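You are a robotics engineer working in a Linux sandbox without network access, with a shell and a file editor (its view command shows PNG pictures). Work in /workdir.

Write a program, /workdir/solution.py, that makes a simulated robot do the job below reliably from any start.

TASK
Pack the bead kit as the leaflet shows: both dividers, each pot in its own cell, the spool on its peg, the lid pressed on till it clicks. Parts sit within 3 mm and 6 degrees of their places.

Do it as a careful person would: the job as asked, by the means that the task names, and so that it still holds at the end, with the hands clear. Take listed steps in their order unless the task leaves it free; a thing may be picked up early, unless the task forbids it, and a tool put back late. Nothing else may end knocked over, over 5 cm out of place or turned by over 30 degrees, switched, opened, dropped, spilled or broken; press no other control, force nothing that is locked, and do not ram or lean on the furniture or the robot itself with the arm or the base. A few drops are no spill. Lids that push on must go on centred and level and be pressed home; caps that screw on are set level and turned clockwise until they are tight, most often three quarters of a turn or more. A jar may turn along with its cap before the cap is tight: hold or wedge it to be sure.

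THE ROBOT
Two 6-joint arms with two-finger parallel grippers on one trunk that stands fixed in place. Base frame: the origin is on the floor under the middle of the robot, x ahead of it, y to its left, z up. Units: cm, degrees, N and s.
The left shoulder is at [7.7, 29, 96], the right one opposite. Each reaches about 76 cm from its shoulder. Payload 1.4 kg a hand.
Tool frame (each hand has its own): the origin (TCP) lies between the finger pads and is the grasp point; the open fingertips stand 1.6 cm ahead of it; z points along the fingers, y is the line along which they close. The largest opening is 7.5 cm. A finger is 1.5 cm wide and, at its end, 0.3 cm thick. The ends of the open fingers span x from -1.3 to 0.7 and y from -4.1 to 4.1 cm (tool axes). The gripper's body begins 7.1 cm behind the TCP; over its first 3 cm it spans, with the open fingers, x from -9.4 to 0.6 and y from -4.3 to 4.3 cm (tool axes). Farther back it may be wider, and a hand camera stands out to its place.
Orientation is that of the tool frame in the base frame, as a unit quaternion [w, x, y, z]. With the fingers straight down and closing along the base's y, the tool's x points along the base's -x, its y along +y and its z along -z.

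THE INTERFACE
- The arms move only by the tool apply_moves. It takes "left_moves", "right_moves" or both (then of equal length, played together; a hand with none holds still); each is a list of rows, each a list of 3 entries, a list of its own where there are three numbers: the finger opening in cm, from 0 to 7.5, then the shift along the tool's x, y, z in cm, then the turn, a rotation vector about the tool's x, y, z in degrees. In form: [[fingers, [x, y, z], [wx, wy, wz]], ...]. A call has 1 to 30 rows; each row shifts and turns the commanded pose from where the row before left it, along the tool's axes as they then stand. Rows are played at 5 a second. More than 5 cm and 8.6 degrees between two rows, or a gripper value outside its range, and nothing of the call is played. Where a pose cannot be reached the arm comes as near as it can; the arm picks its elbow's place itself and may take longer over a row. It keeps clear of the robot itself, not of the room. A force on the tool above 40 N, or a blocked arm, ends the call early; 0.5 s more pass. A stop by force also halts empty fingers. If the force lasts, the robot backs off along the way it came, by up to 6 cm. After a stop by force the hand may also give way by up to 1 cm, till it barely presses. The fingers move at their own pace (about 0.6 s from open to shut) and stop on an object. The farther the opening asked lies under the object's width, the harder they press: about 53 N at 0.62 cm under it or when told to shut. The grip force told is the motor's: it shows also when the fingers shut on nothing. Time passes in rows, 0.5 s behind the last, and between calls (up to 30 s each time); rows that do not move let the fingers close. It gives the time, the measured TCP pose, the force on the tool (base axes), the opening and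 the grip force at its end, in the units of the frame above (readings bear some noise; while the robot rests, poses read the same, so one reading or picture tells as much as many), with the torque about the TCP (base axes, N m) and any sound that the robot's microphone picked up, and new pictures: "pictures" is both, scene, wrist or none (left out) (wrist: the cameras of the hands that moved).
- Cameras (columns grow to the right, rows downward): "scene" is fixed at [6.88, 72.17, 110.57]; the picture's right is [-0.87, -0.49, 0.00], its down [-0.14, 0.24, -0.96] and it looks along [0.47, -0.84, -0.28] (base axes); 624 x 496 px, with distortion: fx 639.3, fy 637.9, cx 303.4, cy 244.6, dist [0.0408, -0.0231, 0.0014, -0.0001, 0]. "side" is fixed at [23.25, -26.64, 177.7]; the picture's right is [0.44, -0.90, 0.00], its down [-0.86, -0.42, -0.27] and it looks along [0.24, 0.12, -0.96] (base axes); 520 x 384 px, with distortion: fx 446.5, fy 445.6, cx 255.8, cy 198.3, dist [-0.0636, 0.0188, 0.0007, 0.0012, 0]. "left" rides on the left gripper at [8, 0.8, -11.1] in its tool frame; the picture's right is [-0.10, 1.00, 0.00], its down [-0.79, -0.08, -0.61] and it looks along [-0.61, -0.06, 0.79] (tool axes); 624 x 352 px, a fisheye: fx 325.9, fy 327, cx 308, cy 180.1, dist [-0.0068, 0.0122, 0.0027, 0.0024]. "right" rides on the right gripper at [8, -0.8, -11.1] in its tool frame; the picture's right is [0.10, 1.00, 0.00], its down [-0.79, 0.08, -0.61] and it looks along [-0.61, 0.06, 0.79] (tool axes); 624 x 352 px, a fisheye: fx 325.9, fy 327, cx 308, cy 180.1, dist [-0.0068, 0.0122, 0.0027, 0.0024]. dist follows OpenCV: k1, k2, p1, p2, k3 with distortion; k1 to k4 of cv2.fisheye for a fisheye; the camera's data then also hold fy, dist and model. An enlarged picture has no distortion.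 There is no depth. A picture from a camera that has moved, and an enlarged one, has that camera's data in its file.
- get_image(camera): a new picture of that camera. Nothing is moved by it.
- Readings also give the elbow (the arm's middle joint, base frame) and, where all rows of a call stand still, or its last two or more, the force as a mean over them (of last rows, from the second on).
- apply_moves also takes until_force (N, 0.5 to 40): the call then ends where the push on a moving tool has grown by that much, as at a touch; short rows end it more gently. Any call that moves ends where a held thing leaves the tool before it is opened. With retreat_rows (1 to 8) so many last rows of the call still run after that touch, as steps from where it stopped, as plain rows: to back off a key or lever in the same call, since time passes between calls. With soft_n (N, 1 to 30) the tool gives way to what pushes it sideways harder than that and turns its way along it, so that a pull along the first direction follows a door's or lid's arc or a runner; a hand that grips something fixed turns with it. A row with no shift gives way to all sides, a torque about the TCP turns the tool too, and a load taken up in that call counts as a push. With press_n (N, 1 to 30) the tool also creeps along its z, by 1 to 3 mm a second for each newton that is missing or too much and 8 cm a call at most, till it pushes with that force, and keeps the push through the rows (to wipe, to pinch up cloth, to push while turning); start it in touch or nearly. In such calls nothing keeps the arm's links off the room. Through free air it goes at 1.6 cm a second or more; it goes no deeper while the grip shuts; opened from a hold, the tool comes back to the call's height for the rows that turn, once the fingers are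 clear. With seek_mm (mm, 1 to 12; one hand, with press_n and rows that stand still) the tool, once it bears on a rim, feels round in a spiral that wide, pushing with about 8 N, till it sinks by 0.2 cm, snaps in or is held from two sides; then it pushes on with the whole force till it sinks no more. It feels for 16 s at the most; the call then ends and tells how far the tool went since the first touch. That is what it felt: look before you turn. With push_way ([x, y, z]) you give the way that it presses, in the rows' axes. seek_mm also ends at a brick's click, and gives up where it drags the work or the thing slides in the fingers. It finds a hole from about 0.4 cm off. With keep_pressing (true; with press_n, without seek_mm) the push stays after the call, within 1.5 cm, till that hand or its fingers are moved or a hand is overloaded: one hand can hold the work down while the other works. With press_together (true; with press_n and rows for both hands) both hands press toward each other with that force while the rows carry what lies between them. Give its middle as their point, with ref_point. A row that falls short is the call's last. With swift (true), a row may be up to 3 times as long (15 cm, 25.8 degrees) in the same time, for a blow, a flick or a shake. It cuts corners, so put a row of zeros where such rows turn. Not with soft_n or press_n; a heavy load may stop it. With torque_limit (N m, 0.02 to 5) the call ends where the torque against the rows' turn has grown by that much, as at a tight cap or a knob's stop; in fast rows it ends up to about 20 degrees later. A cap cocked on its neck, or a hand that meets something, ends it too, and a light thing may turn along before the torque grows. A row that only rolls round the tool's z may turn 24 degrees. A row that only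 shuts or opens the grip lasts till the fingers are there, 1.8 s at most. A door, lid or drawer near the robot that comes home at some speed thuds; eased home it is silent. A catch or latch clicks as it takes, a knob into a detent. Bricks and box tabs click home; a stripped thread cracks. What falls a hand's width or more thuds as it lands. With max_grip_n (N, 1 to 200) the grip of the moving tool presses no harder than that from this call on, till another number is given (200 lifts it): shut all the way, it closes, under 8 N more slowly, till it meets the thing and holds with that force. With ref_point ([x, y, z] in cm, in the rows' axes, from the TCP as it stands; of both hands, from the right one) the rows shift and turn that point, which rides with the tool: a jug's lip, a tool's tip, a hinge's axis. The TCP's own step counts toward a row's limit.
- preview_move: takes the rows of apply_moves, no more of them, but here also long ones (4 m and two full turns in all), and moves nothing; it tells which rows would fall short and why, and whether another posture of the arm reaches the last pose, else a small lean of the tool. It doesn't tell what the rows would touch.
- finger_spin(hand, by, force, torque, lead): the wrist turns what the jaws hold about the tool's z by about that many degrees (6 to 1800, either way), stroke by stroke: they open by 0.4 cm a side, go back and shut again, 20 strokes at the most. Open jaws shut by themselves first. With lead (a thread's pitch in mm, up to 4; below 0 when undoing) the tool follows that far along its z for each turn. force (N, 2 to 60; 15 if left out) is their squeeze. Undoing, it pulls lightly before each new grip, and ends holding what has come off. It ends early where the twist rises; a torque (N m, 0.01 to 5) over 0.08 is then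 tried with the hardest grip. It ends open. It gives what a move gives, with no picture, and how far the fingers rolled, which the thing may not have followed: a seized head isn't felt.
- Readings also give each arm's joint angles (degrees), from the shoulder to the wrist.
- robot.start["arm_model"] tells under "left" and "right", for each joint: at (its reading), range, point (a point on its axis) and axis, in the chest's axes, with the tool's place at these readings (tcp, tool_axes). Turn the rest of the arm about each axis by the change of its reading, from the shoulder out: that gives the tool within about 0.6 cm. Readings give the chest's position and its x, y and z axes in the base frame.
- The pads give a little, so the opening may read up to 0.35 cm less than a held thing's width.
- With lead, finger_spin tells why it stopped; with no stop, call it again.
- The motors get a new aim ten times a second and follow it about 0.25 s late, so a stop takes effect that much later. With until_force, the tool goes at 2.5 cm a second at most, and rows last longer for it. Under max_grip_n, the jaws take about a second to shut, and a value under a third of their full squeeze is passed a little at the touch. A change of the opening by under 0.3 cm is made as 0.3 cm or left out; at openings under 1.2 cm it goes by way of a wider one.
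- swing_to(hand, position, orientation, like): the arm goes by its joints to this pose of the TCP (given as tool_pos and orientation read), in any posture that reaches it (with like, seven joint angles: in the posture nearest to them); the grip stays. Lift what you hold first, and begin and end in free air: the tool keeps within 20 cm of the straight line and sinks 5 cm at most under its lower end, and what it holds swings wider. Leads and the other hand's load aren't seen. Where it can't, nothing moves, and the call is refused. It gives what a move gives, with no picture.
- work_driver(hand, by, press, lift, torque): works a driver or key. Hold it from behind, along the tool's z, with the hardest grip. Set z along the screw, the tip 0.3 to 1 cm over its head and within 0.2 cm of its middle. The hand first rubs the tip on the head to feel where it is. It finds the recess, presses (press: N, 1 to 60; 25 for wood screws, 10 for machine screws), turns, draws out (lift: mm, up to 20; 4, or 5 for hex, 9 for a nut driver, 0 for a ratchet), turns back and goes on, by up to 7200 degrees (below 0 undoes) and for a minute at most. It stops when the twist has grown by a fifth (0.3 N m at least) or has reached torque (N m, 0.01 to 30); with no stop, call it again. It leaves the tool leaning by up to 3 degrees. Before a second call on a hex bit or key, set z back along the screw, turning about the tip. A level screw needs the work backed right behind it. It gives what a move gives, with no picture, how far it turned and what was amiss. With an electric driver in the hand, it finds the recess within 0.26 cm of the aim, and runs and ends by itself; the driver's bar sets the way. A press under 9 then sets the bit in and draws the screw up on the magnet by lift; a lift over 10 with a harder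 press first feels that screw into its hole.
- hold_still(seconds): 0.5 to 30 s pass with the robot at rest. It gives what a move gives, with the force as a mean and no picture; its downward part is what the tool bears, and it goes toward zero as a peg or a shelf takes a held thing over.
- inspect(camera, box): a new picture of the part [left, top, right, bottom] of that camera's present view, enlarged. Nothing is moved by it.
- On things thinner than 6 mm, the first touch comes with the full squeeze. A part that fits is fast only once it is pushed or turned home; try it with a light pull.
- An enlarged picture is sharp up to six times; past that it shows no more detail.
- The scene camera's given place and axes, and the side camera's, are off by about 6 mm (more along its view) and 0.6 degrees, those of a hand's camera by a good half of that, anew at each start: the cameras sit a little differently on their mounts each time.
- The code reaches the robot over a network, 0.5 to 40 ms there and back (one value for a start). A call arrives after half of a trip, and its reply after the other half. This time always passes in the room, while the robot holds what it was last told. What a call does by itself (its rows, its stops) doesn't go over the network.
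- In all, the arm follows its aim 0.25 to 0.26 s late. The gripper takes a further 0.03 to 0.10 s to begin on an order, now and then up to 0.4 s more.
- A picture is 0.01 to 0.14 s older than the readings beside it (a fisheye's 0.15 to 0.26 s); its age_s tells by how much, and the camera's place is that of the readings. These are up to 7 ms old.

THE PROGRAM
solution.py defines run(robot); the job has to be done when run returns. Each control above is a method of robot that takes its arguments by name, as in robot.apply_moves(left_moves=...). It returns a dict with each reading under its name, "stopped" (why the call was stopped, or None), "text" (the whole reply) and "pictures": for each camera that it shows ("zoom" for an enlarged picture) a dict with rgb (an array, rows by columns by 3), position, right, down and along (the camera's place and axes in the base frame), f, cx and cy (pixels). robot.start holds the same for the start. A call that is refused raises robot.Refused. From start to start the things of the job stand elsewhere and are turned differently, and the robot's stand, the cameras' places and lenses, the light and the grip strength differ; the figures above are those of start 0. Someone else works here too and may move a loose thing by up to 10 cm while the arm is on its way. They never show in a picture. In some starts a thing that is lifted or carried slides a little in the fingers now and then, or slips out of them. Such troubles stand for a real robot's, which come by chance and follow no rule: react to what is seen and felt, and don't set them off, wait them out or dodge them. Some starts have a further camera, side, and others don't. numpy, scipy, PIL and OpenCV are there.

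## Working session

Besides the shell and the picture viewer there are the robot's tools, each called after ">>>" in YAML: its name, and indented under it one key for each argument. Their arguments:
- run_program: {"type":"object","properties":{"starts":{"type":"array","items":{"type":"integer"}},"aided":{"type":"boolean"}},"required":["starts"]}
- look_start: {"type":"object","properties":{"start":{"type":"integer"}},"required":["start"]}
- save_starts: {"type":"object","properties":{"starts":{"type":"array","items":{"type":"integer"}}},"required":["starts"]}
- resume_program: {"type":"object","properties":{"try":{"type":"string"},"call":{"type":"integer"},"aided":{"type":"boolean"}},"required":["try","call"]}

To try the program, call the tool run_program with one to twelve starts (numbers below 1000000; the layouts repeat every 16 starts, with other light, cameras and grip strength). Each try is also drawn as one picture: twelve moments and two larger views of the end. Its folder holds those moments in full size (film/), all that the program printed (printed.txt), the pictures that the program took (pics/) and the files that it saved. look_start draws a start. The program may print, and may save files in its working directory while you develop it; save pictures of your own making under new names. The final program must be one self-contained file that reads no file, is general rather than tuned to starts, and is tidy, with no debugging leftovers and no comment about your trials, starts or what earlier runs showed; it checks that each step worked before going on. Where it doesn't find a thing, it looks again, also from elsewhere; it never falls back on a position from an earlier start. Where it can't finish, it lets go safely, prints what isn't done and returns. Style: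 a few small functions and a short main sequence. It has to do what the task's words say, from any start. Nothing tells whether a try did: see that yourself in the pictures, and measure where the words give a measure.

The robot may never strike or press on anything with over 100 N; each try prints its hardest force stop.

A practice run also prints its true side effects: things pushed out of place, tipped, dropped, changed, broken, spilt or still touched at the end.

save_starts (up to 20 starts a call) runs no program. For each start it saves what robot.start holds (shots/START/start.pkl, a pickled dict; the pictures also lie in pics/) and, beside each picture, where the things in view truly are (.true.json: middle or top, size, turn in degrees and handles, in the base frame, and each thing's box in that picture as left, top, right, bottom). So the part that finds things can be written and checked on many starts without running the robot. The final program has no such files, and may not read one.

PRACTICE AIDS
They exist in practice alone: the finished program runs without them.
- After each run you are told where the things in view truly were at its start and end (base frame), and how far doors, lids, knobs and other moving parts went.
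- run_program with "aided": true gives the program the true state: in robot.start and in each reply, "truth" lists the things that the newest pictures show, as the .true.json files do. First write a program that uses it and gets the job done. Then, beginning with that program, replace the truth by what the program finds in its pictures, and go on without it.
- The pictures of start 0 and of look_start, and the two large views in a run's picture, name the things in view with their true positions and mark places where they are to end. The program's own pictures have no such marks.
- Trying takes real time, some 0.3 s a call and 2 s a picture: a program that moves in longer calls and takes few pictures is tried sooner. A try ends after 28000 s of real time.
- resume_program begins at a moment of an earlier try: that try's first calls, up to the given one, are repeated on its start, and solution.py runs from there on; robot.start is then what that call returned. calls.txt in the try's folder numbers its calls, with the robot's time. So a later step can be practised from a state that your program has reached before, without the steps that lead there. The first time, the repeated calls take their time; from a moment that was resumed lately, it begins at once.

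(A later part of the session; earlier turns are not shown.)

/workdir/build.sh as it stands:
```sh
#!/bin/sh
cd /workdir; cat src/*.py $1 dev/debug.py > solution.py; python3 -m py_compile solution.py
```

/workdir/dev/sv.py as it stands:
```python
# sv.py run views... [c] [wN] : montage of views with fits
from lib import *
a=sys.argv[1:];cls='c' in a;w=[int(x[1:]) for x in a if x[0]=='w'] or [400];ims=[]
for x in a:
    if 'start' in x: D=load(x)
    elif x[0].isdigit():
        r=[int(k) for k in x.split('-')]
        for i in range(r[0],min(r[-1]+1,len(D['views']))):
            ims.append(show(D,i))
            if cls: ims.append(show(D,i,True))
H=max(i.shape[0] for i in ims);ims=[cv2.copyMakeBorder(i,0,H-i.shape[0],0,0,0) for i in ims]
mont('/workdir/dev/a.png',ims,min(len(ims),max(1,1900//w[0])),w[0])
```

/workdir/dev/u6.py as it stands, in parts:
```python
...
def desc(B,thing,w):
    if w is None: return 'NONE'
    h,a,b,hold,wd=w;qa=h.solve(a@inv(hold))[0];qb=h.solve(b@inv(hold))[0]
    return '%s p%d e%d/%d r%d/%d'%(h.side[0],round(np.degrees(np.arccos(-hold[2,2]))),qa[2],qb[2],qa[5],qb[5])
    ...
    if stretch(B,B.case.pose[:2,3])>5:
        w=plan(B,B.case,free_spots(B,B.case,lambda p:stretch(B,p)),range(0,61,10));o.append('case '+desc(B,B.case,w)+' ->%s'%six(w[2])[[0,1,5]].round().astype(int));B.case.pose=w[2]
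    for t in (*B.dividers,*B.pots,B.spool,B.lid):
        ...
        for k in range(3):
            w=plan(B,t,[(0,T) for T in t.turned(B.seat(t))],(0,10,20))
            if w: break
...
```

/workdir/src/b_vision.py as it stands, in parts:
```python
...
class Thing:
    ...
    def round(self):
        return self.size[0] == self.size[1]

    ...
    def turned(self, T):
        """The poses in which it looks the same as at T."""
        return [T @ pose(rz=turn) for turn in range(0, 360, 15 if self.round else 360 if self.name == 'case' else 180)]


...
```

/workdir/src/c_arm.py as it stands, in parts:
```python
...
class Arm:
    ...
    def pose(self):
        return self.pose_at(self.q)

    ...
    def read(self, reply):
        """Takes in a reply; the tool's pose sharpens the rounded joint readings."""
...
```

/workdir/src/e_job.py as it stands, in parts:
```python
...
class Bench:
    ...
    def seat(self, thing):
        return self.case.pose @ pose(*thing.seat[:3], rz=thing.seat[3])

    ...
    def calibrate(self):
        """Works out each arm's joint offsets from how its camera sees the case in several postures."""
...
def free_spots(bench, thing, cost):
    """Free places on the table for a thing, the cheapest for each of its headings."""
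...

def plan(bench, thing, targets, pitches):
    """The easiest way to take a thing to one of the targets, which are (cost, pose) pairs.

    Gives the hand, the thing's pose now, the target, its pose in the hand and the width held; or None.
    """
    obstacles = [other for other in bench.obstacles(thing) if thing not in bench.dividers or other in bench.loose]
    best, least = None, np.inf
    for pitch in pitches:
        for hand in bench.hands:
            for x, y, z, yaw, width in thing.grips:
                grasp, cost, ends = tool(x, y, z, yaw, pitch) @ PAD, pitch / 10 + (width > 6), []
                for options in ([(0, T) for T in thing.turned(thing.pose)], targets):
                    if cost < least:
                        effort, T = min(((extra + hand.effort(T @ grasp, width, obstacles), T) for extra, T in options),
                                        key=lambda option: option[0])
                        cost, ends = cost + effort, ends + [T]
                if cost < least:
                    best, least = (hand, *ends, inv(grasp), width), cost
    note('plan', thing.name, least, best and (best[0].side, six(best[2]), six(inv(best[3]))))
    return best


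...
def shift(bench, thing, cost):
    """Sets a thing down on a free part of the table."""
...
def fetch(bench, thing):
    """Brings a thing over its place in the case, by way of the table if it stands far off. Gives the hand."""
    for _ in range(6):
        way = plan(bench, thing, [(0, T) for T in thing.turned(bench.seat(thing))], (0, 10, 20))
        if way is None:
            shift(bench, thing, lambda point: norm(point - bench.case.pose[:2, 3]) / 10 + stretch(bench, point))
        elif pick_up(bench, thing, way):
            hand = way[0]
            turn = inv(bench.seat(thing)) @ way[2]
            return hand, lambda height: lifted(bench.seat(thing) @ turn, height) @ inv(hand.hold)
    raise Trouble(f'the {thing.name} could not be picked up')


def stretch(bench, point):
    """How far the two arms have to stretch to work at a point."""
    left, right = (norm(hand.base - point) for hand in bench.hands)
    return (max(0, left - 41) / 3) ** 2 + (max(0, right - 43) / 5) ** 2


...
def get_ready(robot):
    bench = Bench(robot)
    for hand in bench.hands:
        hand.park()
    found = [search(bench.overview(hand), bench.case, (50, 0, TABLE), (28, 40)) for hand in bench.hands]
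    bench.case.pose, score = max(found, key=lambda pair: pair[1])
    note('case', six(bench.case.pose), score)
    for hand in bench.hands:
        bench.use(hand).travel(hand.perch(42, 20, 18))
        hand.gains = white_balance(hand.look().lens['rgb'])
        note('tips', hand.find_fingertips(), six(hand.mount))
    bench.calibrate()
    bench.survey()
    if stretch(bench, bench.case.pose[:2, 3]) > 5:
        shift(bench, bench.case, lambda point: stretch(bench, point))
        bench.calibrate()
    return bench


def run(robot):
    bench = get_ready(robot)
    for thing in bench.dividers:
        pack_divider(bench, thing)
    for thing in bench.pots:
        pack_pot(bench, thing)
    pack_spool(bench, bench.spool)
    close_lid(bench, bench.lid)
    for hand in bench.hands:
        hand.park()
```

```bash
cd /workdir && python3 - <<'EOF'
p='src/e_job.py';s=open(p).read()
s=s.replace("def plan(bench, thing, targets, pitches):","def plan(bench, thing, targets, pitches, least=np.inf):").replace("    best, least = None, np.inf\n","    best = None\n")
s=s.replace("thing.turned(bench.seat(thing))], (0, 10, 20))","thing.turned(bench.seat(thing))], (0, 10, 20), 8)")
s=s.replace('''    if stretch(bench, bench.case.pose[:2, 3]) > 5:
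        shift(bench, bench.case, lambda point: stretch(bench, point))
        bench.calibrate()
    return bench
''','''    return bench


def bring_case_near(bench):
    """Moves the case to where both hands work well, and first whatever stands in its way."""
    case, cost = bench.case, lambda point: stretch(bench, point)
    if cost(case.pose[:2, 3]) > 5:
        for thing in sorted([*bench.pots, bench.spool], key=lambda thing: cost(thing.pose[:2, 3]))[:3]:
            if min(cost for cost, _ in free_spots(bench, case, cost)) > 4:
                shift(bench, thing, lambda point: norm(point - [bench.front + 6, -28]) / 10)
        shift(bench, case, cost)
        bench.calibrate()
''')
s=s.replace("    bench = get_ready(robot)\n","    bench = get_ready(robot)\n    bring_case_near(bench)\n")
open(p,'w').write(s)
p='dev/u6.py';s=open(p).read()
s=s.replace("        w=plan(B,B.case,free","""        cost=lambda p:stretch(B,p)
        for t in sorted([*B.pots, B.spool], key=lambda thing: cost(thing.pose[:2, 3]))[:3]:
            if min(c for c,_ in free_spots(B,B.case,cost))>4:
                w=plan(B,t,free_spots(B,t,lambda point: norm(point - [B.front + 6, -28]) / 10),range(0,61,10));o.append('aside '+t.name[:3]+str(t.pose[:2,3].round())+desc(B,t,w));t.pose=w[2]
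        w=plan(B,B.case,free""").replace("(0,10,20))","(0,10,20),8)")
open(p,'w').write(s)
EOF
cd dev; (OMP_NUM_THREADS=1 python3 u6.py 0 2 5 6  > /tmp/a.txt 2>&1 &  OMP_NUM_THREADS=1 python3 u6.py 9 10 12 14 > /tmp/b.txt 2>&1; wait); cat /tmp/a.txt /tmp/b.txt
```

```text
0 3s case r p0 e59/61 r19/39 ->[ 38  -1 -90] | lon l p0 e100/56 r-66/-39 | sho l p0 e82/51 r-67/42 | pin r p20 e52/96 r5/-4 | yel [r p40 e59/104 r1/-3] l p10 e115/54 r1/1 | blu r p20 e51/107 r2/0 | ora r p0 e74/89 r-5/-5 | spo r p0 e59/59 r60/-53 | lid l p20 e46/90 r0/-45
Traceback (most recent call last):
  File "/workdir/dev/u6.py", line 19, in <module>
    w=plan(B,t,free_spots(B,t,lambda point: norm(point - [B.front + 6, -28]) / 10),range(0,61,10));o.append('aside '+t.name[:3]+str(t.pose[:2,3].round())+desc(B,t,w));t.pose=w[2]
               ~~~~~~~~~~^^^^^^^^^^^^^^^^^^^^^^^^^^^^^^^^^^^^^^^^^^^^^^^^^^^^^^^^^
  File "/workdir/src/e_job.py", line 147, in free_spots
    points = sorted(([x, y] for x in np.arange(bench.front + 4, 56) for y in np.arange(-30, 30)), key=cost)
  File "/workdir/dev/u6.py", line 19, in <lambda>
    w=plan(B,t,free_spots(B,t,lambda point: norm(point - [B.front + 6, -28]) / 10),range(0,61,10));o.append('aside '+t.name[:3]+str(t.pose[:2,3].round())+desc(B,t,w));t.pose=w[2]
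                                                 ~~~~~~^~~~~~~~~~~~~~~~~~~~
TypeError: unsupported operand type(s) for -: 'list' and 'list'
9 5s case l p0 e65/106 r34/-46 ->[ 38   9  90] | lon l p0 e108/101 r77/-54 | sho l p0 e91/92 r77/25 | pin [r p30 e58/126 r-3/-2] l p0 e60/95 r4/4 | yel l p0 e59/104 r83/-2 | blu [r p40 e54/137 r-3/-2] l p0 e60/82 r4/1 | ora l p0 e55/91 r-94/-4 | spo [l p30 e63/108 r-2/5] l p0 e58/76 r-22/-4 | lid l p20 e38/111 r4/33
Traceback (most recent call last):
  File "/workdir/dev/u6.py", line 19, in <module>
    w=plan(B,t,free_spots(B,t,lambda point: norm(point - [B.front + 6, -28]) / 10),range(0,61,10));o.append('aside '+t.name[:3]+str(t.pose[:2,3].round())+desc(B,t,w));t.pose=w[2]
               ~~~~~~~~~~^^^^^^^^^^^^^^^^^^^^^^^^^^^^^^^^^^^^^^^^^^^^^^^^^^^^^^^^^
  File "/workdir/src/e_job.py", line 147, in free_spots
    points = sorted(([x, y] for x in np.arange(bench.front + 4, 56) for y in np.arange(-30, 30)), key=cost)
  File "/workdir/dev/u6.py", line 19, in <lambda>
    w=plan(B,t,free_spots(B,t,lambda point: norm(point - [B.front + 6, -28]) / 10),range(0,61,10));o.append('aside '+t.name[:3]+str(t.pose[:2,3].round())+desc(B,t,w));t.pose=w[2]
                                                 ~~~~~~^~~~~~~~~~~~~~~~~~~~
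TypeError: unsupported operand type(s) for -: 'list' and 'list'
```

```bash
cd /workdir && sed -i 's/points = sorted((\[x, y\] for x/points = sorted((np.array([x, y]) for x/' src/e_job.py && cd dev; (OMP_NUM_THREADS=1 python3 u6.py 2 5 6  > /tmp/a.txt 2>&1 &  OMP_NUM_THREADS=1 python3 u6.py 10 12 14 > /tmp/b.txt 2>&1; wait); cat /tmp/a.txt /tmp/b.txt; cd ..; ./build.sh
```

```text
2 4s aside pin[ 37.00   8.00]r p10 e60/128 r6/3 | aside spo[ 45.00   2.00]r p10 e50/108 r0/-5 | case r p20 e66/90 r42/40 ->[ 41   4   0] | lon l p0 e106/58 r-73/31 | sho l p0 e89/59 r-73/-49 | pin r p0 e117/56 r3/-99 | yel l p10 e50/70 r-6/0 | blu r p0 e97/56 r0/-58 | ora r p20 e122/70 r-7/-6 | spo r p0 e95/58 r-4/17 | lid [l p30 e55/75 r9/-36] r p10 e107/58 r-58/42
5 4s case l p0 e58/66 r-70/34 ->[ 43   5  90] | lon l p0 e92/78 r78/-54 | sho l p0 e72/67 r78/27 | pin r p10 e75/57 r1/0 | yel r p20 e76/60 r4/4 | blu r p20 e87/63 r0/-2 | ora [l p50 e56/154 r-5/4] l p0 e96/65 r4/-3 | spo [r p40 e74/72 r0/-3] l p0 e97/58 r2/64 | lid [l p50 e57/66 r-21/48] r p20 e102/63 r-69/-46
6 5s aside blu[ 40.00   3.00]r p0 e59/99 r62/2 | aside yel[ 40.00 -12.00]r p0 e85/96 r0/0 | aside spo[50.00 -5.00]r p20 e73/105 r-4/2 | case l p20 e70/75 r14/-59 ->[ 43   5  90] | lon l p0 e93/78 r-81/-54 | sho l p0 e74/67 r-81/27 | pin [l p50 e49/154 r5/4] l p0 e96/71 r4/5 | yel r p20 e122/60 r0/4 | blu r p20 e125/63 r3/-2 | ora [r p30 e92/55 r2/-4] l p0 e96/65 r4/-3 | spo r p0 e74/58 r2/-61 | lid [l p40 e63/61 r-32/-43] r p20 e93/63 r24/-46
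10 2s aside ora[38.00 -2.00]r p0 e70/114 r4/3 | case l p40 e69/118 r6/45 ->[ 38   3  90] | lon l p0 e106/88 r-73/-48 | sho l p0 e89/81 r-73/32 | pin r p0 e58/60 r74/3 | yel r p0 e109/58 r5/-77 | blu r p0 e73/59 r-4/69 | ora r p20 e137/70 r3/3 | spo l p20 e68/94 r6/0 | lid l p20 e41/98 r4/-49
12 2s aside pin[ 36.00   3.00]r p0 e58/114 r-14/3 | case r p10 e54/76 r48/-50 ->[38 -2 90] | lon l p0 e109/75 r-80/-43 | sho l p0 e93/69 r-79/37 | pin r p0 e114/77 r3/0 | yel r p10 e55/79 r6/3 | blu r p0 e103/61 r0/-4 | ora r p0 e68/59 r1/69 | spo l p0 e63/57 r2/-80 | lid [l p30 e64/90 r-4/25] l p10 e53/75 r-62/-43
14 4s case l p0 e63/82 r-51/-46 ->[ 43   4 -90] | lon l p0 e90/57 r-75/-47 | sho l p10 e73/67 r-78/36 | pin r p20 e103/69 r-1/-4 | yel r p0 e65/58 r-2/76 | blu [r p40 e62/79 r1/-5] l p0 e95/66 r5/6 | ora r p10 e59/79 r0/-5 | spo [l p50 e47/111 r0/3] l p20 e65/103 r4/0 | lid [l p40 e61/57 r30/-42] r p20 e94/66 r23/-47
```

```bash
cd /workdir && sed -i 's/free_spots(bench, case, cost)) > 4:/free_spots(bench, case, cost)) > 5.5:/' src/e_job.py && ./build.sh
```

```text
(no output)
```

>>> run_program:
  starts: [4,13,0,9,3,11]
  aided: true

```text
start 4: the program ran to its end; ended at 388 s after 291 calls; force stops 0; side effects: none; picture: runs/011_start4/film.png
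truly, at the start (base frame, cm): purple bead case middle [37.9, 5.5, 75.5], turned 140.0 degrees; long divider middle [36.7, 33.5, 75.8], turned -90.0 degrees; short divider middle [41.7, 33.5, 75.8], turned -90.0 degrees; pink bead pot middle [49.0, -24.4, 76.1], turned 25.0 degrees; yellow bead pot middle [56.0, 14.3, 76.1], turned -85.0 degrees; blue bead pot middle [52.1, 6.8, 76.1], turned -29.0 degrees; orange bead pot middle [56.8, -12.6, 76.1], turned 47.0 degrees; elastic cord spool middle [53.4, -4.7, 76.0], turned 8.0 degrees; clear case lid middle [52.2, 32.5, 76.7], turned 91.0 degrees
truly, at the end (base frame, cm): purple bead case middle [37.3, 5.3, 75.5], turned 140.0 degrees; long divider middle [35.6, 7.8, 74.5], turned 172.0 degrees; short divider middle [36.1, 6.7, 74.8], turned -177.0 degrees; pink bead pot middle [35.6, 3.5, 76.5], turned 60.0 degrees; yellow bead pot middle [31.0, 7.3, 77.0], turned -112.0 degrees; blue bead pot middle [38.4, 7.2, 77.1], turned -15.0 degrees; orange bead pot middle [34.6, 10.6, 76.6], turned 94.0 degrees; elastic cord spool middle [53.4, -4.7, 76.0], turned 8.0 degrees; clear case lid middle [52.2, 32.5, 76.7], turned 91.0 degrees; leaflet middle [75.5, 16.1, 87.3], turned -84.0 degrees; gift box middle [40.2, 65.5, 76.0], turned -90.0 degrees
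ench.case.pose[:2, 3]) / 10 + stretch(bench, point))
    ~~~~~^^^^^^^^^^^^^^^^^^^^^^^^^^^^^^^^^^^^^^^^^^^^^^^^^^^^^^^^^^^^^^^^^^^^^^^^^^^^^^^^^^^^^^^^^^^^^^^
  File "solution.py", line 782, in shift
    raise Trouble(f'the {thing.name} is out of reach')
<run_path>.Trouble: the spool is out of reach

start 13: the program ran to its end; ended at 99 s after 52 calls; force stops 0; side effects: none; picture: runs/011_start13/film.png
truly, at the start (base frame, cm): purple bead case middle [35.4, -2.7, 75.5], turned -179.0 degrees; long divider middle [36.7, 28.5, 75.8], turned -90.0 degrees; short divider middle [41.7, 28.5, 75.8], turned -90.0 degrees; pink bead pot middle [31.8, -25.4, 76.1], turned -16.0 degrees; yellow bead pot middle [41.8, -15.0, 76.1], turned 137.0 degrees; blue bead pot middle [61.0, 12.2, 76.1], turned 130.0 degrees; orange bead pot middle [34.2, -14.4, 76.1], turned -57.0 degrees; elastic cord spool middle [57.2, -20.6, 76.0], turned -174.0 degrees; clear case lid middle [54.0, 30.0, 76.7], turned 119.0 degrees
truly, at the end (base frame, cm): purple bead case middle [35.4, -2.7, 75.5], turned -179.0 degrees; long divider middle [36.7, 28.5, 75.8], turned -90.0 degrees; short divider middle [41.7, 28.5, 75.8], turned -90.0 degrees; pink bead pot middle [31.8, -25.4, 76.1], turned -16.0 degrees; yellow bead pot middle [41.8, -15.0, 76.1], turned 137.0 degrees; blue bead pot middle [61.0, 12.2, 76.1], turned 130.0 degrees; orange bead pot middle [34.2, -14.4, 76.1], turned -57.0 degrees; elastic cord spool middle [57.2, -20.6, 76.0], turned -174.0 degrees; clear case lid middle [54.0, 30.0, 76.7], turned 119.0 degrees; gift box middle [40.2, 60.5, 76.0], turned -90.0 degrees
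se.pose[:2, 3]) / 10 + stretch(bench, point))
    ~~~~~^^^^^^^^^^^^^^^^^^^^^^^^^^^^^^^^^^^^^^^^^^^^^^^^^^^^^^^^^^^^^^^^^^^^^^^^^^^^^^^^^^^^^^^^^^^^^^^
  File "solution.py", line 782, in shift
    raise Trouble(f'the {thing.name} is out of reach')
<run_path>.Trouble: the long divider is out of reach

start 0: the program ran to its end; ended at 116 s after 59 calls; force stops 0; side effects: none; picture: runs/011_start0/film.png
truly, at the start (base frame, cm): purple bead case middle [41.4, -5.7, 75.5], turned -75.0 degrees; long divider middle [41.7, 18.5, 75.8], turned -90.0 degrees; short divider middle [46.7, 18.5, 75.8], turned -90.0 degrees; pink bead pot middle [60.4, -25.6, 76.1], turned -76.0 degrees; yellow bead pot middle [68.0, -34.4, 76.1], turned 159.0 degrees; blue bead pot middle [52.1, -0.5, 76.1], turned 0.0 degrees; orange bead pot middle [47.6, -31.4, 76.1], turned -56.0 degrees; elastic cord spool middle [52.2, -20.7, 76.0], turned -84.0 degrees; clear case lid middle [61.3, 28.1, 76.7], turned 179.0 degrees
truly, at the end (base frame, cm): purple bead case middle [42.3, -5.0, 75.5], turned -67.0 degrees; long divider middle [41.7, 18.5, 75.8], turned -90.0 degrees; short divider middle [46.7, 18.5, 75.8], turned -90.0 degrees; pink bead pot middle [60.4, -25.6, 76.1], turned -76.0 degrees; yellow bead pot middle [68.0, -34.4, 76.1], turned 159.0 degrees; blue bead pot middle [52.1, -0.5, 76.1], turned 0.0 degrees; orange bead pot middle [47.6, -31.4, 76.1], turned -56.0 degrees; elastic cord spool middle [52.2, -20.7, 76.0], turned -84.0 degrees; clear case lid middle [61.3, 28.1, 76.7], turned 179.0 degrees; leaflet middle [76.9, -8.0, 87.3], turned -87.0 degrees; gift box middle [45.2, 50.5, 76.0], turned -90.0 degrees
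File "solution.py", line 996, in _played
    _play(self, aims, **k)
    ~~~~~^^^^^^^^^^^^^^^^^
  File "solution.py", line 364, in play
    raise Trouble(self.reply['stopped'])
<run_path>.Trouble: stopped in row 6 (right hand): the held thing left the tool; the commanded pose is now the measured one

start 9: the program ran to its end; ended at 258 s after 164 calls; force stops 0; side effects: kit long is still touched; picture: runs/011_start9/film.png
truly, at the start (base frame, cm): purple bead case middle [45.4, 15.3, 75.5], turned -168.0 degrees; long divider middle [41.7, 33.5, 75.8], turned -90.0 degrees; short divider middle [46.7, 33.5, 75.8], turned -90.0 degrees; pink bead pot middle [56.8, -1.7, 76.1], turned -72.0 degrees; yellow bead pot middle [47.2, 4.0, 76.1], turned -64.0 degrees; blue bead pot middle [65.2, -8.7, 76.1], turned -141.0 degrees; orange bead pot middle [42.4, -4.6, 76.1], turned -83.0 degrees; elastic cord spool middle [60.3, 11.9, 76.0], turned 174.0 degrees; clear case lid middle [62.2, 28.6, 76.7], turned 93.0 degrees
truly, at the end (base frame, cm): purple bead case middle [38.4, 11.1, 75.5], turned -170.0 degrees; long divider middle [38.0, 11.8, 79.3], turned 92.0 degrees; short divider middle [46.7, 33.5, 75.8], turned -90.0 degrees; pink bead pot middle [56.8, -1.7, 76.1], turned -72.0 degrees; yellow bead pot middle [47.2, 4.0, 76.1], turned -64.0 degrees; blue bead pot middle [65.2, -8.7, 76.1], turned -141.0 degrees; orange bead pot middle [42.4, -4.6, 76.1], turned -83.0 degrees; elastic cord spool middle [60.3, 11.9, 76.0], turned 174.0 degrees; clear case lid middle [62.2, 28.6, 76.7], turned 93.0 degrees; leaflet middle [80.8, 7.9, 87.3], turned -86.0 degrees
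ne 962, in call
    r = getattr(s.r, name)(**k)
           ~~~~~~~~~~~~^^
Refused: row 1 steps farther than a row can; nothing moved

start 3: the program ran to its end; ended at 463 s after 337 calls; force stops 0; side effects: kit blue is still touched; picture: runs/011_start3/film.png
truly, at the start (base frame, cm): purple bead case middle [47.2, 1.9, 75.5], turned -122.0 degrees; long divider middle [41.7, 23.5, 75.8], turned -90.0 degrees; short divider middle [46.7, 23.5, 75.8], turned -90.0 degrees; pink bead pot middle [45.1, -18.4, 76.1], turned 68.0 degrees; yellow bead pot middle [42.0, -25.3, 76.1], turned 5.0 degrees; blue bead pot middle [53.7, -23.6, 76.1], turned 95.0 degrees; orange bead pot middle [44.4, -39.0, 76.1], turned -68.0 degrees; elastic cord spool middle [35.8, -34.4, 76.0], turned -3.0 degrees; clear case lid middle [63.0, 11.2, 76.7], turned 96.0 degrees
truly, at the end (base frame, cm): purple bead case middle [38.4, 4.3, 75.5], turned -88.0 degrees; long divider middle [37.4, 1.5, 75.8], turned -86.0 degrees; short divider middle [38.5, 1.6, 77.1], turned -1.0 degrees; pink bead pot middle [40.5, 4.2, 76.5], turned 158.0 degrees; yellow bead pot middle [40.7, -1.2, 76.5], turned 52.0 degrees; blue bead pot middle [36.1, 4.0, 80.9], turned 80.0 degrees; orange bead pot middle [44.4, -39.0, 76.1], turned -68.0 degrees; elastic cord spool middle [35.8, -34.4, 76.0], turned -3.0 degrees; clear case lid middle [63.0, 11.2, 76.7], turned 96.0 degrees; gift box middle [45.2, 55.5, 76.0], turned -90.0 degrees
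  ~~~~~~~~^^^^^^^^^^^^^^
  File "solution.py", line 865, in pack_pot
    enter(bench, hand, at, 2.6, 0.8, 0.1)
    ~~~~~^^^^^^^^^^^^^^^^^^^^^^^^^^^^^^^^
  File "solution.py", line 837, in enter
    raise Trouble(f'the {hand.held.name} does not go in')
<run_path>.Trouble: the blue pot does not go in

start 11: the program ran to its end; ended at 155 s after 94 calls; force stops 0; side effects: kit long is still touched; picture: runs/011_start11/film.png
truly, at the start (base frame, cm): purple bead case middle [38.9, -3.5, 75.5], turned -172.0 degrees; long divider middle [36.7, 28.5, 75.8], turned -90.0 degrees; short divider middle [41.7, 28.5, 75.8], turned -90.0 degrees; pink bead pot middle [35.7, 9.2, 76.1], turned -143.0 degrees; yellow bead pot middle [46.8, -18.9, 76.1], turned 164.0 degrees; blue bead pot middle [60.3, -6.0, 76.1], turned -97.0 degrees; orange bead pot middle [30.3, -28.2, 76.1], turned 92.0 degrees; elastic cord spool middle [59.2, -24.2, 76.0], turned 113.0 degrees; clear case lid middle [55.4, 18.7, 76.7], turned 68.0 degrees
truly, at the end (base frame, cm): purple bead case middle [38.9, -3.5, 75.5], turned -172.0 degrees; long divider middle [35.8, -4.4, 78.7], turned 8.0 degrees; short divider middle [41.7, 28.5, 75.8], turned -90.0 degrees; pink bead pot middle [35.7, 9.2, 76.1], turned -143.0 degrees; yellow bead pot middle [46.8, -18.9, 76.1], turned 164.0 degrees; blue bead pot middle [60.3, -6.0, 76.1], turned -97.0 degrees; orange bead pot middle [30.3, -28.2, 76.1], turned 92.0 degrees; elastic cord spool middle [59.2, -24.2, 76.0], turned 113.0 degrees; clear case lid middle [55.4, 18.7, 76.7], turned 68.0 degrees; leaflet middle [77.4, 4.7, 87.3], turned -91.0 degrees
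ne 962, in call
    r = getattr(s.r, name)(**k)
           ~~~~~~~~~~~~^^
Refused: row 1 steps farther than a row can; nothing moved
```

```bash
cd /workdir; cat > dev/lg.sh <<'EOF'
#!/bin/sh
# lg.sh run [grep -v pattern]
grep -v -E "^ +(File|~|\^)|^    |^Traceback|^$" /workdir/runs/$1/out.txt | sed -E 's/ +/ /g; s/\[ /[/g' | cut -c1-${W:-170}
EOF
chmod +x dev/lg.sh; dev/lg.sh 011_start3 | tail -n +14 | head -130
```

```text
 77 c41 v19 calibrate right [46.80 0.56 73.82 0.29 0.15 -123.60] 0.86
 77 c41 v19 offsets [1.73 0.29 -0.04 -1.32 0.04 -1.30 -4.04 1.50 -0.70 6.04 -1.28 -1.32 -0.32] rms 0.86 max 2.52
 97 c50 v23 lid [62.80 9.40 73.68 0.00 0.00 96.00] 0.38
 97 c50 v23 spool [33.90 -35.90 73.68 0.00 0.00 0.00] 0.59
 97 c50 v23 pink pot [44.10 -19.70 73.68 0.00 0.00 0.00] 0.68
 97 c50 v23 yellow pot [40.50 -27.10 73.68 0.00 0.00 0.00] 0.72
 97 c50 v23 blue pot [52.50 -25.10 73.68 0.00 0.00 0.00] 0.64
 97 c50 v23 orange pot [42.30 -41.10 73.68 0.00 0.00 0.00] 0.59
 97 c50 v23 short divider [46.65 22.25 74.28 0.00 0.00 87.00] 0.49
 97 c50 v23 long divider [41.70 22.30 74.28 0.00 0.00 87.00] 0.73
 97 c50 v23 front 30.00
 97 c50 v23 plan case 1.71 ('left', array([38.00, 3.00, 73.68, 0.00, 0.00, -90.00]), array([-2.15, -1.68, 3.03, -122.05, 122.05, 10.68]))
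 105 c53 v24 sight case [46.77 0.50 73.71 -0.59 0.05 -123.36] moved [-0.06 -0.07 0.04] score 0.56 support 0.90
 109 c54 v24 grasp miss [-0.21 -0.01 -0.30 0.11 -0.22 -0.08]
 110 c55 v24 gripped 0.60 [-0.22 -0.08 -0.30 -0.04 -0.23 0.05]
 113 c58 v25 hold case [-0.18 0.01 0.07 0.55 0.24 1.19] support 0.86 width 0.60
 124 c63 v25 set down [0.27 -0.19 -0.16 -0.30 -0.86 0.07]
 133 c70 v26 calibrate left [37.74 3.18 73.75 -0.54 -0.25 -90.05] 0.92
 133 c70 v26 offsets [1.80 0.10 0.15 -1.30 0.18 -1.23 -3.95 1.46 -0.78 6.16 -1.28 -1.25 -0.26] rms 0.83 max 2.32
 138 c73 v27 calibrate left [37.68 3.42 73.76 0.21 0.33 -89.64] 0.97
 138 c73 v27 offsets [1.78 -0.10 0.34 -1.35 0.15 -1.19 -3.92 1.41 -0.84 6.27 -1.28 -1.27 -0.19] rms 0.82 max 2.38
 146 c76 v28 calibrate left [37.57 3.38 73.71 -0.39 0.96 -89.85] 0.83
 146 c76 v28 offsets [1.79 0.10 0.04 -1.35 0.09 -1.78 -4.06 1.45 -0.89 6.30 -1.27 -0.84 -0.21] rms 0.85 max 2.39
 155 c79 v29 calibrate right [37.79 3.52 73.84 0.44 0.36 -90.37] 0.93
 155 c79 v29 offsets [1.99 -0.01 0.20 -1.39 0.09 -1.85 -4.01 1.06 -0.24 6.20 -1.16 -0.50 -0.20] rms 0.85 max 2.36
 161 c82 v30 calibrate right [37.50 3.27 73.75 0.13 0.24 -90.69] 0.98
 161 c82 v30 offsets [2.07 -0.05 0.31 -1.46 0.09 -1.81 -4.01 0.96 -0.06 6.15 -1.12 -0.48 -0.22] rms 0.82 max 2.38
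 169 c85 v31 calibrate right [37.55 3.30 74.05 -1.19 1.63 -91.03] 0.84
 169 c85 v31 offsets [2.21 -0.07 0.19 -1.34 0.09 -1.74 -3.99 0.58 0.56 5.90 -1.03 -0.44 -0.16] rms 1.09 max 5.68
 169 c85 v31 plan long divider 1.24 ('left', array([37.44, 0.10, 74.04, 0.00, 0.00, -90.80]), array([-0.00, 0.00, 2.90, 0.00, 180.00, 0.00]))
 181 c89 v32 sight long divider [41.71 21.54 73.46 -1.46 0.91 -92.51] moved [0.01 -0.76 -0.82] score 0.65 support 1.47
 206 c113 v32 grasp miss [0.21 -0.30 0.65 -0.65 3.68 0.35]
 207 c114 v32 gripped 0.21 [0.16 -0.08 0.64 -1.09 3.47 0.52]
 210 c117 v33 hold long divider [-0.40 -0.21 -0.06 -2.56 2.74 0.46] support 0.89 width 0.20
 217 c121 v34 case [37.44 2.98 73.96 -0.27 -0.17 -90.86] moved [-0.04 -0.12 -0.06] support 0.80
 220 c123 v35 case [37.42 2.93 73.99 -0.43 -0.27 -90.84] moved [-0.01 -0.04 0.02] support 0.79
 220 c124 v36 hold long divider [0.21 0.00 -0.06 0.02 -1.46 0.13] support 0.83 width 0.20
 220 c124 v36 hover miss [0.04 0.23 -0.15]
 243 c149 v36 lined up False [0.10 0.15 0.07]
 244 c150 v36 sunk [-0.15 -0.26 -0.83 -1.26 -0.66 0.08] [2.6, -3.6, 0.4]
 246 c152 v37 lowered [-0.16 -0.25 1.23 -1.19 -0.76 0.14] [-1.2, -0.3, 6.8]
 246 c153 v38 case [37.48 3.09 73.89 -0.53 -0.13 -90.67] moved [0.06 0.15 0.17] support 0.80
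 246 c154 v39 hold long divider [0.49 0.00 0.06 -0.05 -1.25 0.10] support 0.82 width 0.19
 252 c159 v40 case [37.47 3.03 74.02 -0.42 -0.16 -90.75] moved [-0.01 -0.05 -0.08] support 0.79
 252 c159 v40 VERIFY long divider [-0.00 -0.20 -0.37 0.57 2.58 0.09] support 0.96
 252 c159 v40 plan short divider 1.23 ('left', array([37.43, 0.04, 74.24, -0.37, 0.16, -0.75]), array([1.30, 0.00, 2.90, 0.00, 180.00, 0.00]))
 258 c163 v41 sight short divider [46.88 22.00 74.05 -0.26 -0.44 -92.21] moved [0.23 -0.25 -0.22] score 0.76 support 0.78
 262 c165 v41 grasp miss [0.04 -0.01 0.04 -0.12 0.26 0.02]
 263 c166 v41 gripped 0.21 [0.05 0.01 -0.05 -0.01 0.32 0.02]
 266 c169 v42 hold short divider [0.05 -0.06 0.24 -0.47 -0.25 0.60] support 0.96 width 0.21
 275 c173 v43 case [37.43 3.00 73.91 0.09 -0.11 -90.85] moved [-0.04 -0.04 -0.11] support 0.87
 278 c175 v44 case [37.57 3.14 73.94 0.22 -0.08 -90.62] moved [0.14 0.14 0.24] support 0.93
 278 c176 v45 hold short divider [0.11 -0.08 -0.20 -1.82 -0.58 -0.43] support 0.95 width 0.19
 278 c176 v45 hover miss [0.13 0.30 0.71]
 302 c201 v45 lined up False [-0.01 -0.05 -0.27]
 303 c202 v45 sunk [-0.16 0.28 -0.49 0.58 1.10 0.17] [-5.6, 3.8, 3.6]
 305 c204 v46 lowered [-0.16 0.23 2.05 0.58 1.23 0.22] [5.7, -3.6, 10.8]
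 305 c205 v47 case [37.41 3.06 73.82 0.19 0.03 -90.88] moved [-0.17 -0.07 -0.27] support 0.92
 305 c206 v48 hold short divider [0.02 -0.00 -0.05 0.05 -0.86 -0.08] support 0.90 width 0.19
 311 c211 v49 case [37.39 3.14 73.98 0.22 0.51 -90.69] moved [-0.02 0.08 0.19] support 0.91
 311 c211 v49 VERIFY short divider [0.39 0.40 0.13 2.17 -0.84 0.22] support 0.94
 311 c211 v49 plan pink pot 2.90 ('right', array([39.65, 2.68, 74.17, 0.49, -0.30, 104.31]), array([-0.00, 0.00, 4.90, 0.00, 180.00, 0.00]))
 322 c216 v50 sight pink pot [43.24 -20.44 73.44 -0.23 0.60 13.92] moved [-0.86 -0.74 -0.24] score 0.94 support 0.87
 326 c217 v50 grasp miss [-0.24 -0.10 -0.10 0.08 -0.52 0.08]
 327 c218 v50 gripped 3.58 [-0.22 -0.09 -0.09 0.18 -0.50 0.11]
 330 c221 v51 hold pink pot [-0.01 0.24 -0.23 2.32 0.47 -0.28] support 0.43 width 3.58
 337 c225 v52 case [37.50 3.07 73.85 0.27 -0.44 -90.84] moved [0.11 -0.07 -0.15] support 0.73
 340 c227 v53 case [37.61 2.93 73.90 0.28 -0.49 -91.12] moved [0.10 -0.14 -0.28] support 0.75
 340 c228 v54 hold pink pot [-0.21 -0.14 0.22 -1.57 1.37 -0.63] support 0.45 width 3.58
 340 c228 v54 hover miss [0.16 -0.01 0.42]
 342 c230 v54 lined up True [0.10 -0.01 0.41]
 343 c231 v54 sunk [-0.22 0.17 -0.73 -0.31 2.12 -0.44] [1.9, 1.0, 0.2]
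 345 c233 v55 lowered [-0.21 0.16 0.69 -0.43 2.04 -0.49] [-0.4, -0.7, 2.0]
 345 c234 v56 case [37.49 2.90 73.74 -0.65 -0.64 -91.15] moved [-0.11 -0.03 -0.04] support 0.68
 345 c235 v57 hold pink pot [-0.34 0.67 0.32 11.48 4.90 1.47] support 0.25 width 3.58
 354 c244 v57 down [-0.14 -0.19 0.05 -2.03 1.31 -0.45]
 359 c249 v58 case [37.91 3.06 74.20 -0.03 -0.06 -90.12] moved [0.42 0.16 1.04] support 0.73
 359 c249 v58 VERIFY pink pot [0.16 -0.17 -0.66 2.19 -9.24 0.57] support 0.68
 359 c249 v58 plan yellow pot 2.26 ('right', array([40.17, -2.52, 74.41, -0.06, 0.00, 44.88]), array([-0.00, 0.00, 4.90, 0.00, 180.00, 0.00]))
 367 c253 v59 sight yellow pot [39.67 -27.44 73.42 -0.55 0.35 -0.07] moved [-0.83 -0.34 -0.26] score 0.93 support 0.85
 371 c254 v59 grasp miss [-0.11 0.10 -0.09 -0.06 -0.23 -0.06]
 372 c255 v59 gripped 3.59 [-0.12 0.10 -0.09 -0.06 -0.26 -0.05]
 374 c258 v60 hold yellow pot [0.19 -0.05 -0.02 -1.77 -2.51 -0.52] support 0.66 width 3.59
 382 c262 v61 case [37.72 3.09 73.80 0.16 0.07 -89.90] moved [-0.19 0.03 0.22] support 0.67
 385 c264 v62 case [37.76 2.89 73.78 0.12 -0.11 -90.08] moved [0.04 -0.20 -0.18] support 0.65
 385 c265 v63 hold yellow pot [-1.34 -0.21 0.87 -4.10 17.58 0.79] support 0.25 width 3.59
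 385 c265 v63 hover miss [-0.02 -0.13 -0.16]
 386 c266 v63 lined up True [0.01 -0.10 -0.20]
 387 c267 v63 sunk [-0.17 0.10 -0.56 0.02 0.45 0.17] [-5.5, -5.6, 1.0]
 389 c269 v64 lowered [-0.03 0.03 0.87 -0.09 0.08 0.15] [-5.9, -5.4, 1.5]
 389 c270 v65 case [37.71 2.86 73.71 0.10 -0.11 -90.13] moved [-0.06 -0.03 -0.05] support 0.71
 389 c271 v66 hold yellow pot [-0.43 0.09 0.56 1.39 8.29 -0.52] support 0.37 width 3.59
 392 c274 v66 down [0.14 -0.02 0.13 -0.25 0.01 0.23]
 397 c279 v67 case [37.79 2.84 73.87 0.17 -0.31 -90.12] moved [0.08 -0.02 0.01] support 0.84
 397 c279 v67 VERIFY yellow pot [0.11 -0.25 -0.62 -5.86 -6.92 -0.95] support 0.77
 397 c279 v67 plan blue pot 2.88 ('right', array([35.52, 2.41, 74.06, -0.21, -0.25, 44.88]), array([-0.00, 0.00, 4.90, 0.00, 180.00, 0.00]))
 403 c283 v68 sight blue pot [52.04 -26.24 73.47 -0.77 0.67 62.45] moved [-0.46 -1.14 -0.21] score 0.92 support 0.71
 407 c284 v68 grasp miss [0.11 0.19 0.01 -0.21 0.07 0.17]
 409 c285 v68 gripped 3.56 [0.09 0.15 0.09 -0.11 0.03 0.17]
 412 c288 v69 hold blue pot [-0.82 -0.61 0.12 -11.21 14.70 0.49] support 0.24 width 3.56
 418 c292 v70 case [37.83 3.14 73.63 -0.07 1.25 -89.80] moved [0.04 0.30 0.32] support 0.58
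 421 c294 v71 case [37.94 3.05 73.74 -0.47 1.25 -90.12] moved [0.11 -0.09 -0.31] support 0.52
 421 c295 v72 hold blue pot [0.22 0.09 -0.50 0.34 -0.07 0.64] support 0.34 width 3.56
 421 c295 v72 hover miss [0.23 -0.09 -0.19]
 424 c298 v72 lined up True [0.08 -0.03 -0.21]
 426 c299 v72 sunk [-0.08 0.03 -0.18 -0.41 -0.65 0.20] [-1.9, -2.2, 1.4]
 430 c303 v74 case [38.02 3.03 73.80 -0.46 1.22 -90.19] moved [0.08 -0.02 -0.08] support 0.54
 430 c304 v75 hold blue pot [0.01 -0.01 -0.39 -0.91 2.09 -0.25] support 0.39 width 3.56
 430 c304 v75 hover miss [0.06 -0.06 -0.09]
 430 c304 v75 lined up True [0.06 -0.06 -0.09]
 432 c305 v75 sunk [-0.11 0.13 -0.19 0.22 0.08 0.15] [-1.3, -1.3, 0.6]
 436 c309 v77 case [38.00 3.02 73.79 -0.24 1.21 -90.10] moved [-0.02 -0.01 0.09] support 0.55
 436 c310 v78 hold blue pot [0.08 -0.01 -0.47 -0.95 1.73 -0.87] support 0.38 width 3.56
 436 c310 v78 hover miss [0.02 -0.01 0.13]
 436 c310 v78 lined up True [0.02 -0.01 0.13]
 438 c311 v78 sunk [-0.17 0.18 -0.13 -0.07 0.52 -0.07] [-7.4, -8.7, 0.7]
 442 c315 v80 case [37.82 2.93 73.81 -0.37 0.98 -90.06] moved [-0.18 -0.09 0.04] support 0.57
 442 c316 v81 hold blue pot [0.07 -0.02 -0.39 -1.02 1.28 -0.79] support 0.39 width 3.56
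 442 c316 v81 hover miss [-0.15 0.02 0.15]
 447 c321 v81 lined up True [-0.00 -0.09 0.13]
 448 c322 v81 sunk [0.04 0.11 -0.21 1.02 0.23 -0.19] [-6.2, -9.1, 3.2]
 453 c326 v83 case [37.95 3.02 73.79 0.01 1.06 -89.98] moved [0.14 0.09 0.08] support 0.58
 453 c327 v84 hold blue pot [0.03 -0.01 -0.45 -0.98 2.24 -1.12] support 0.38 width 3.56
 453 c327 v84 hover miss [0.04 0.03 -0.04]
 453 c327 v84 lined up True [0.04 0.03 -0.04]
 455 c328 v84 sunk [-0.17 0.10 -0.19 -0.02 0.56 0.15] [-2.4, -3.8, 1.8]
 459 c332 v86 case [37.87 3.12 73.96 0.21 0.34 -90.09] moved [-0.08 0.10 -0.10] support 0.56
 459 c333 v87 hold blue pot [0.03 -0.03 -0.38 -1.08 1.78 -0.08] support 0.38 width 3.56
 459 c333 v87 hover miss [-0.16 0.06 0.01]
 461 c334 v87 lined up True [-0.03 0.06 -0.02]
```

View /workdir/runs/011_start3/film.png

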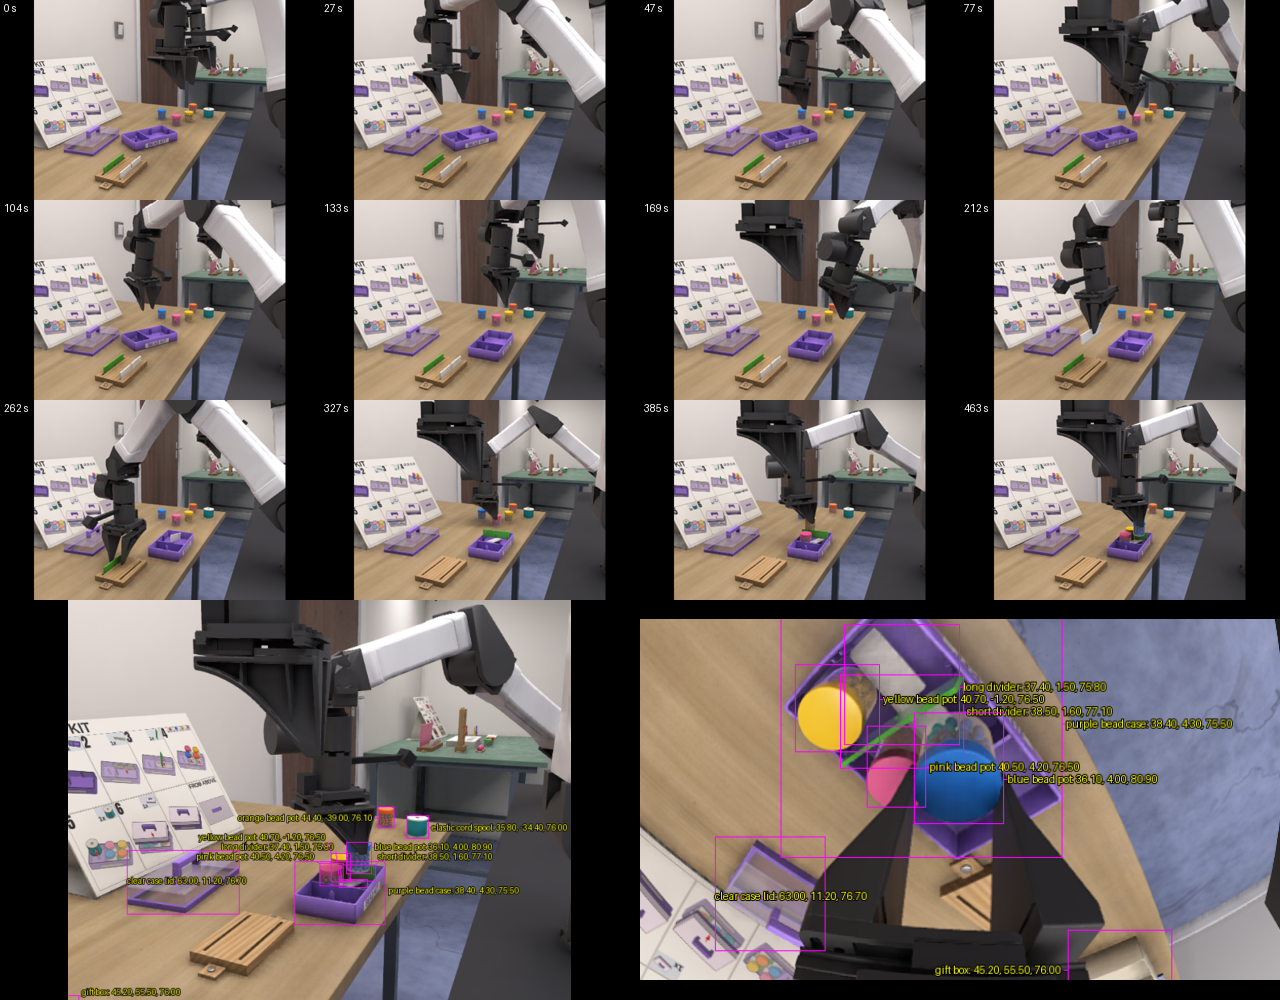

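```bash
cd /workdir/dev && python3 sv.py 011_start3 32-43 w470
```

```text
(no output)
```

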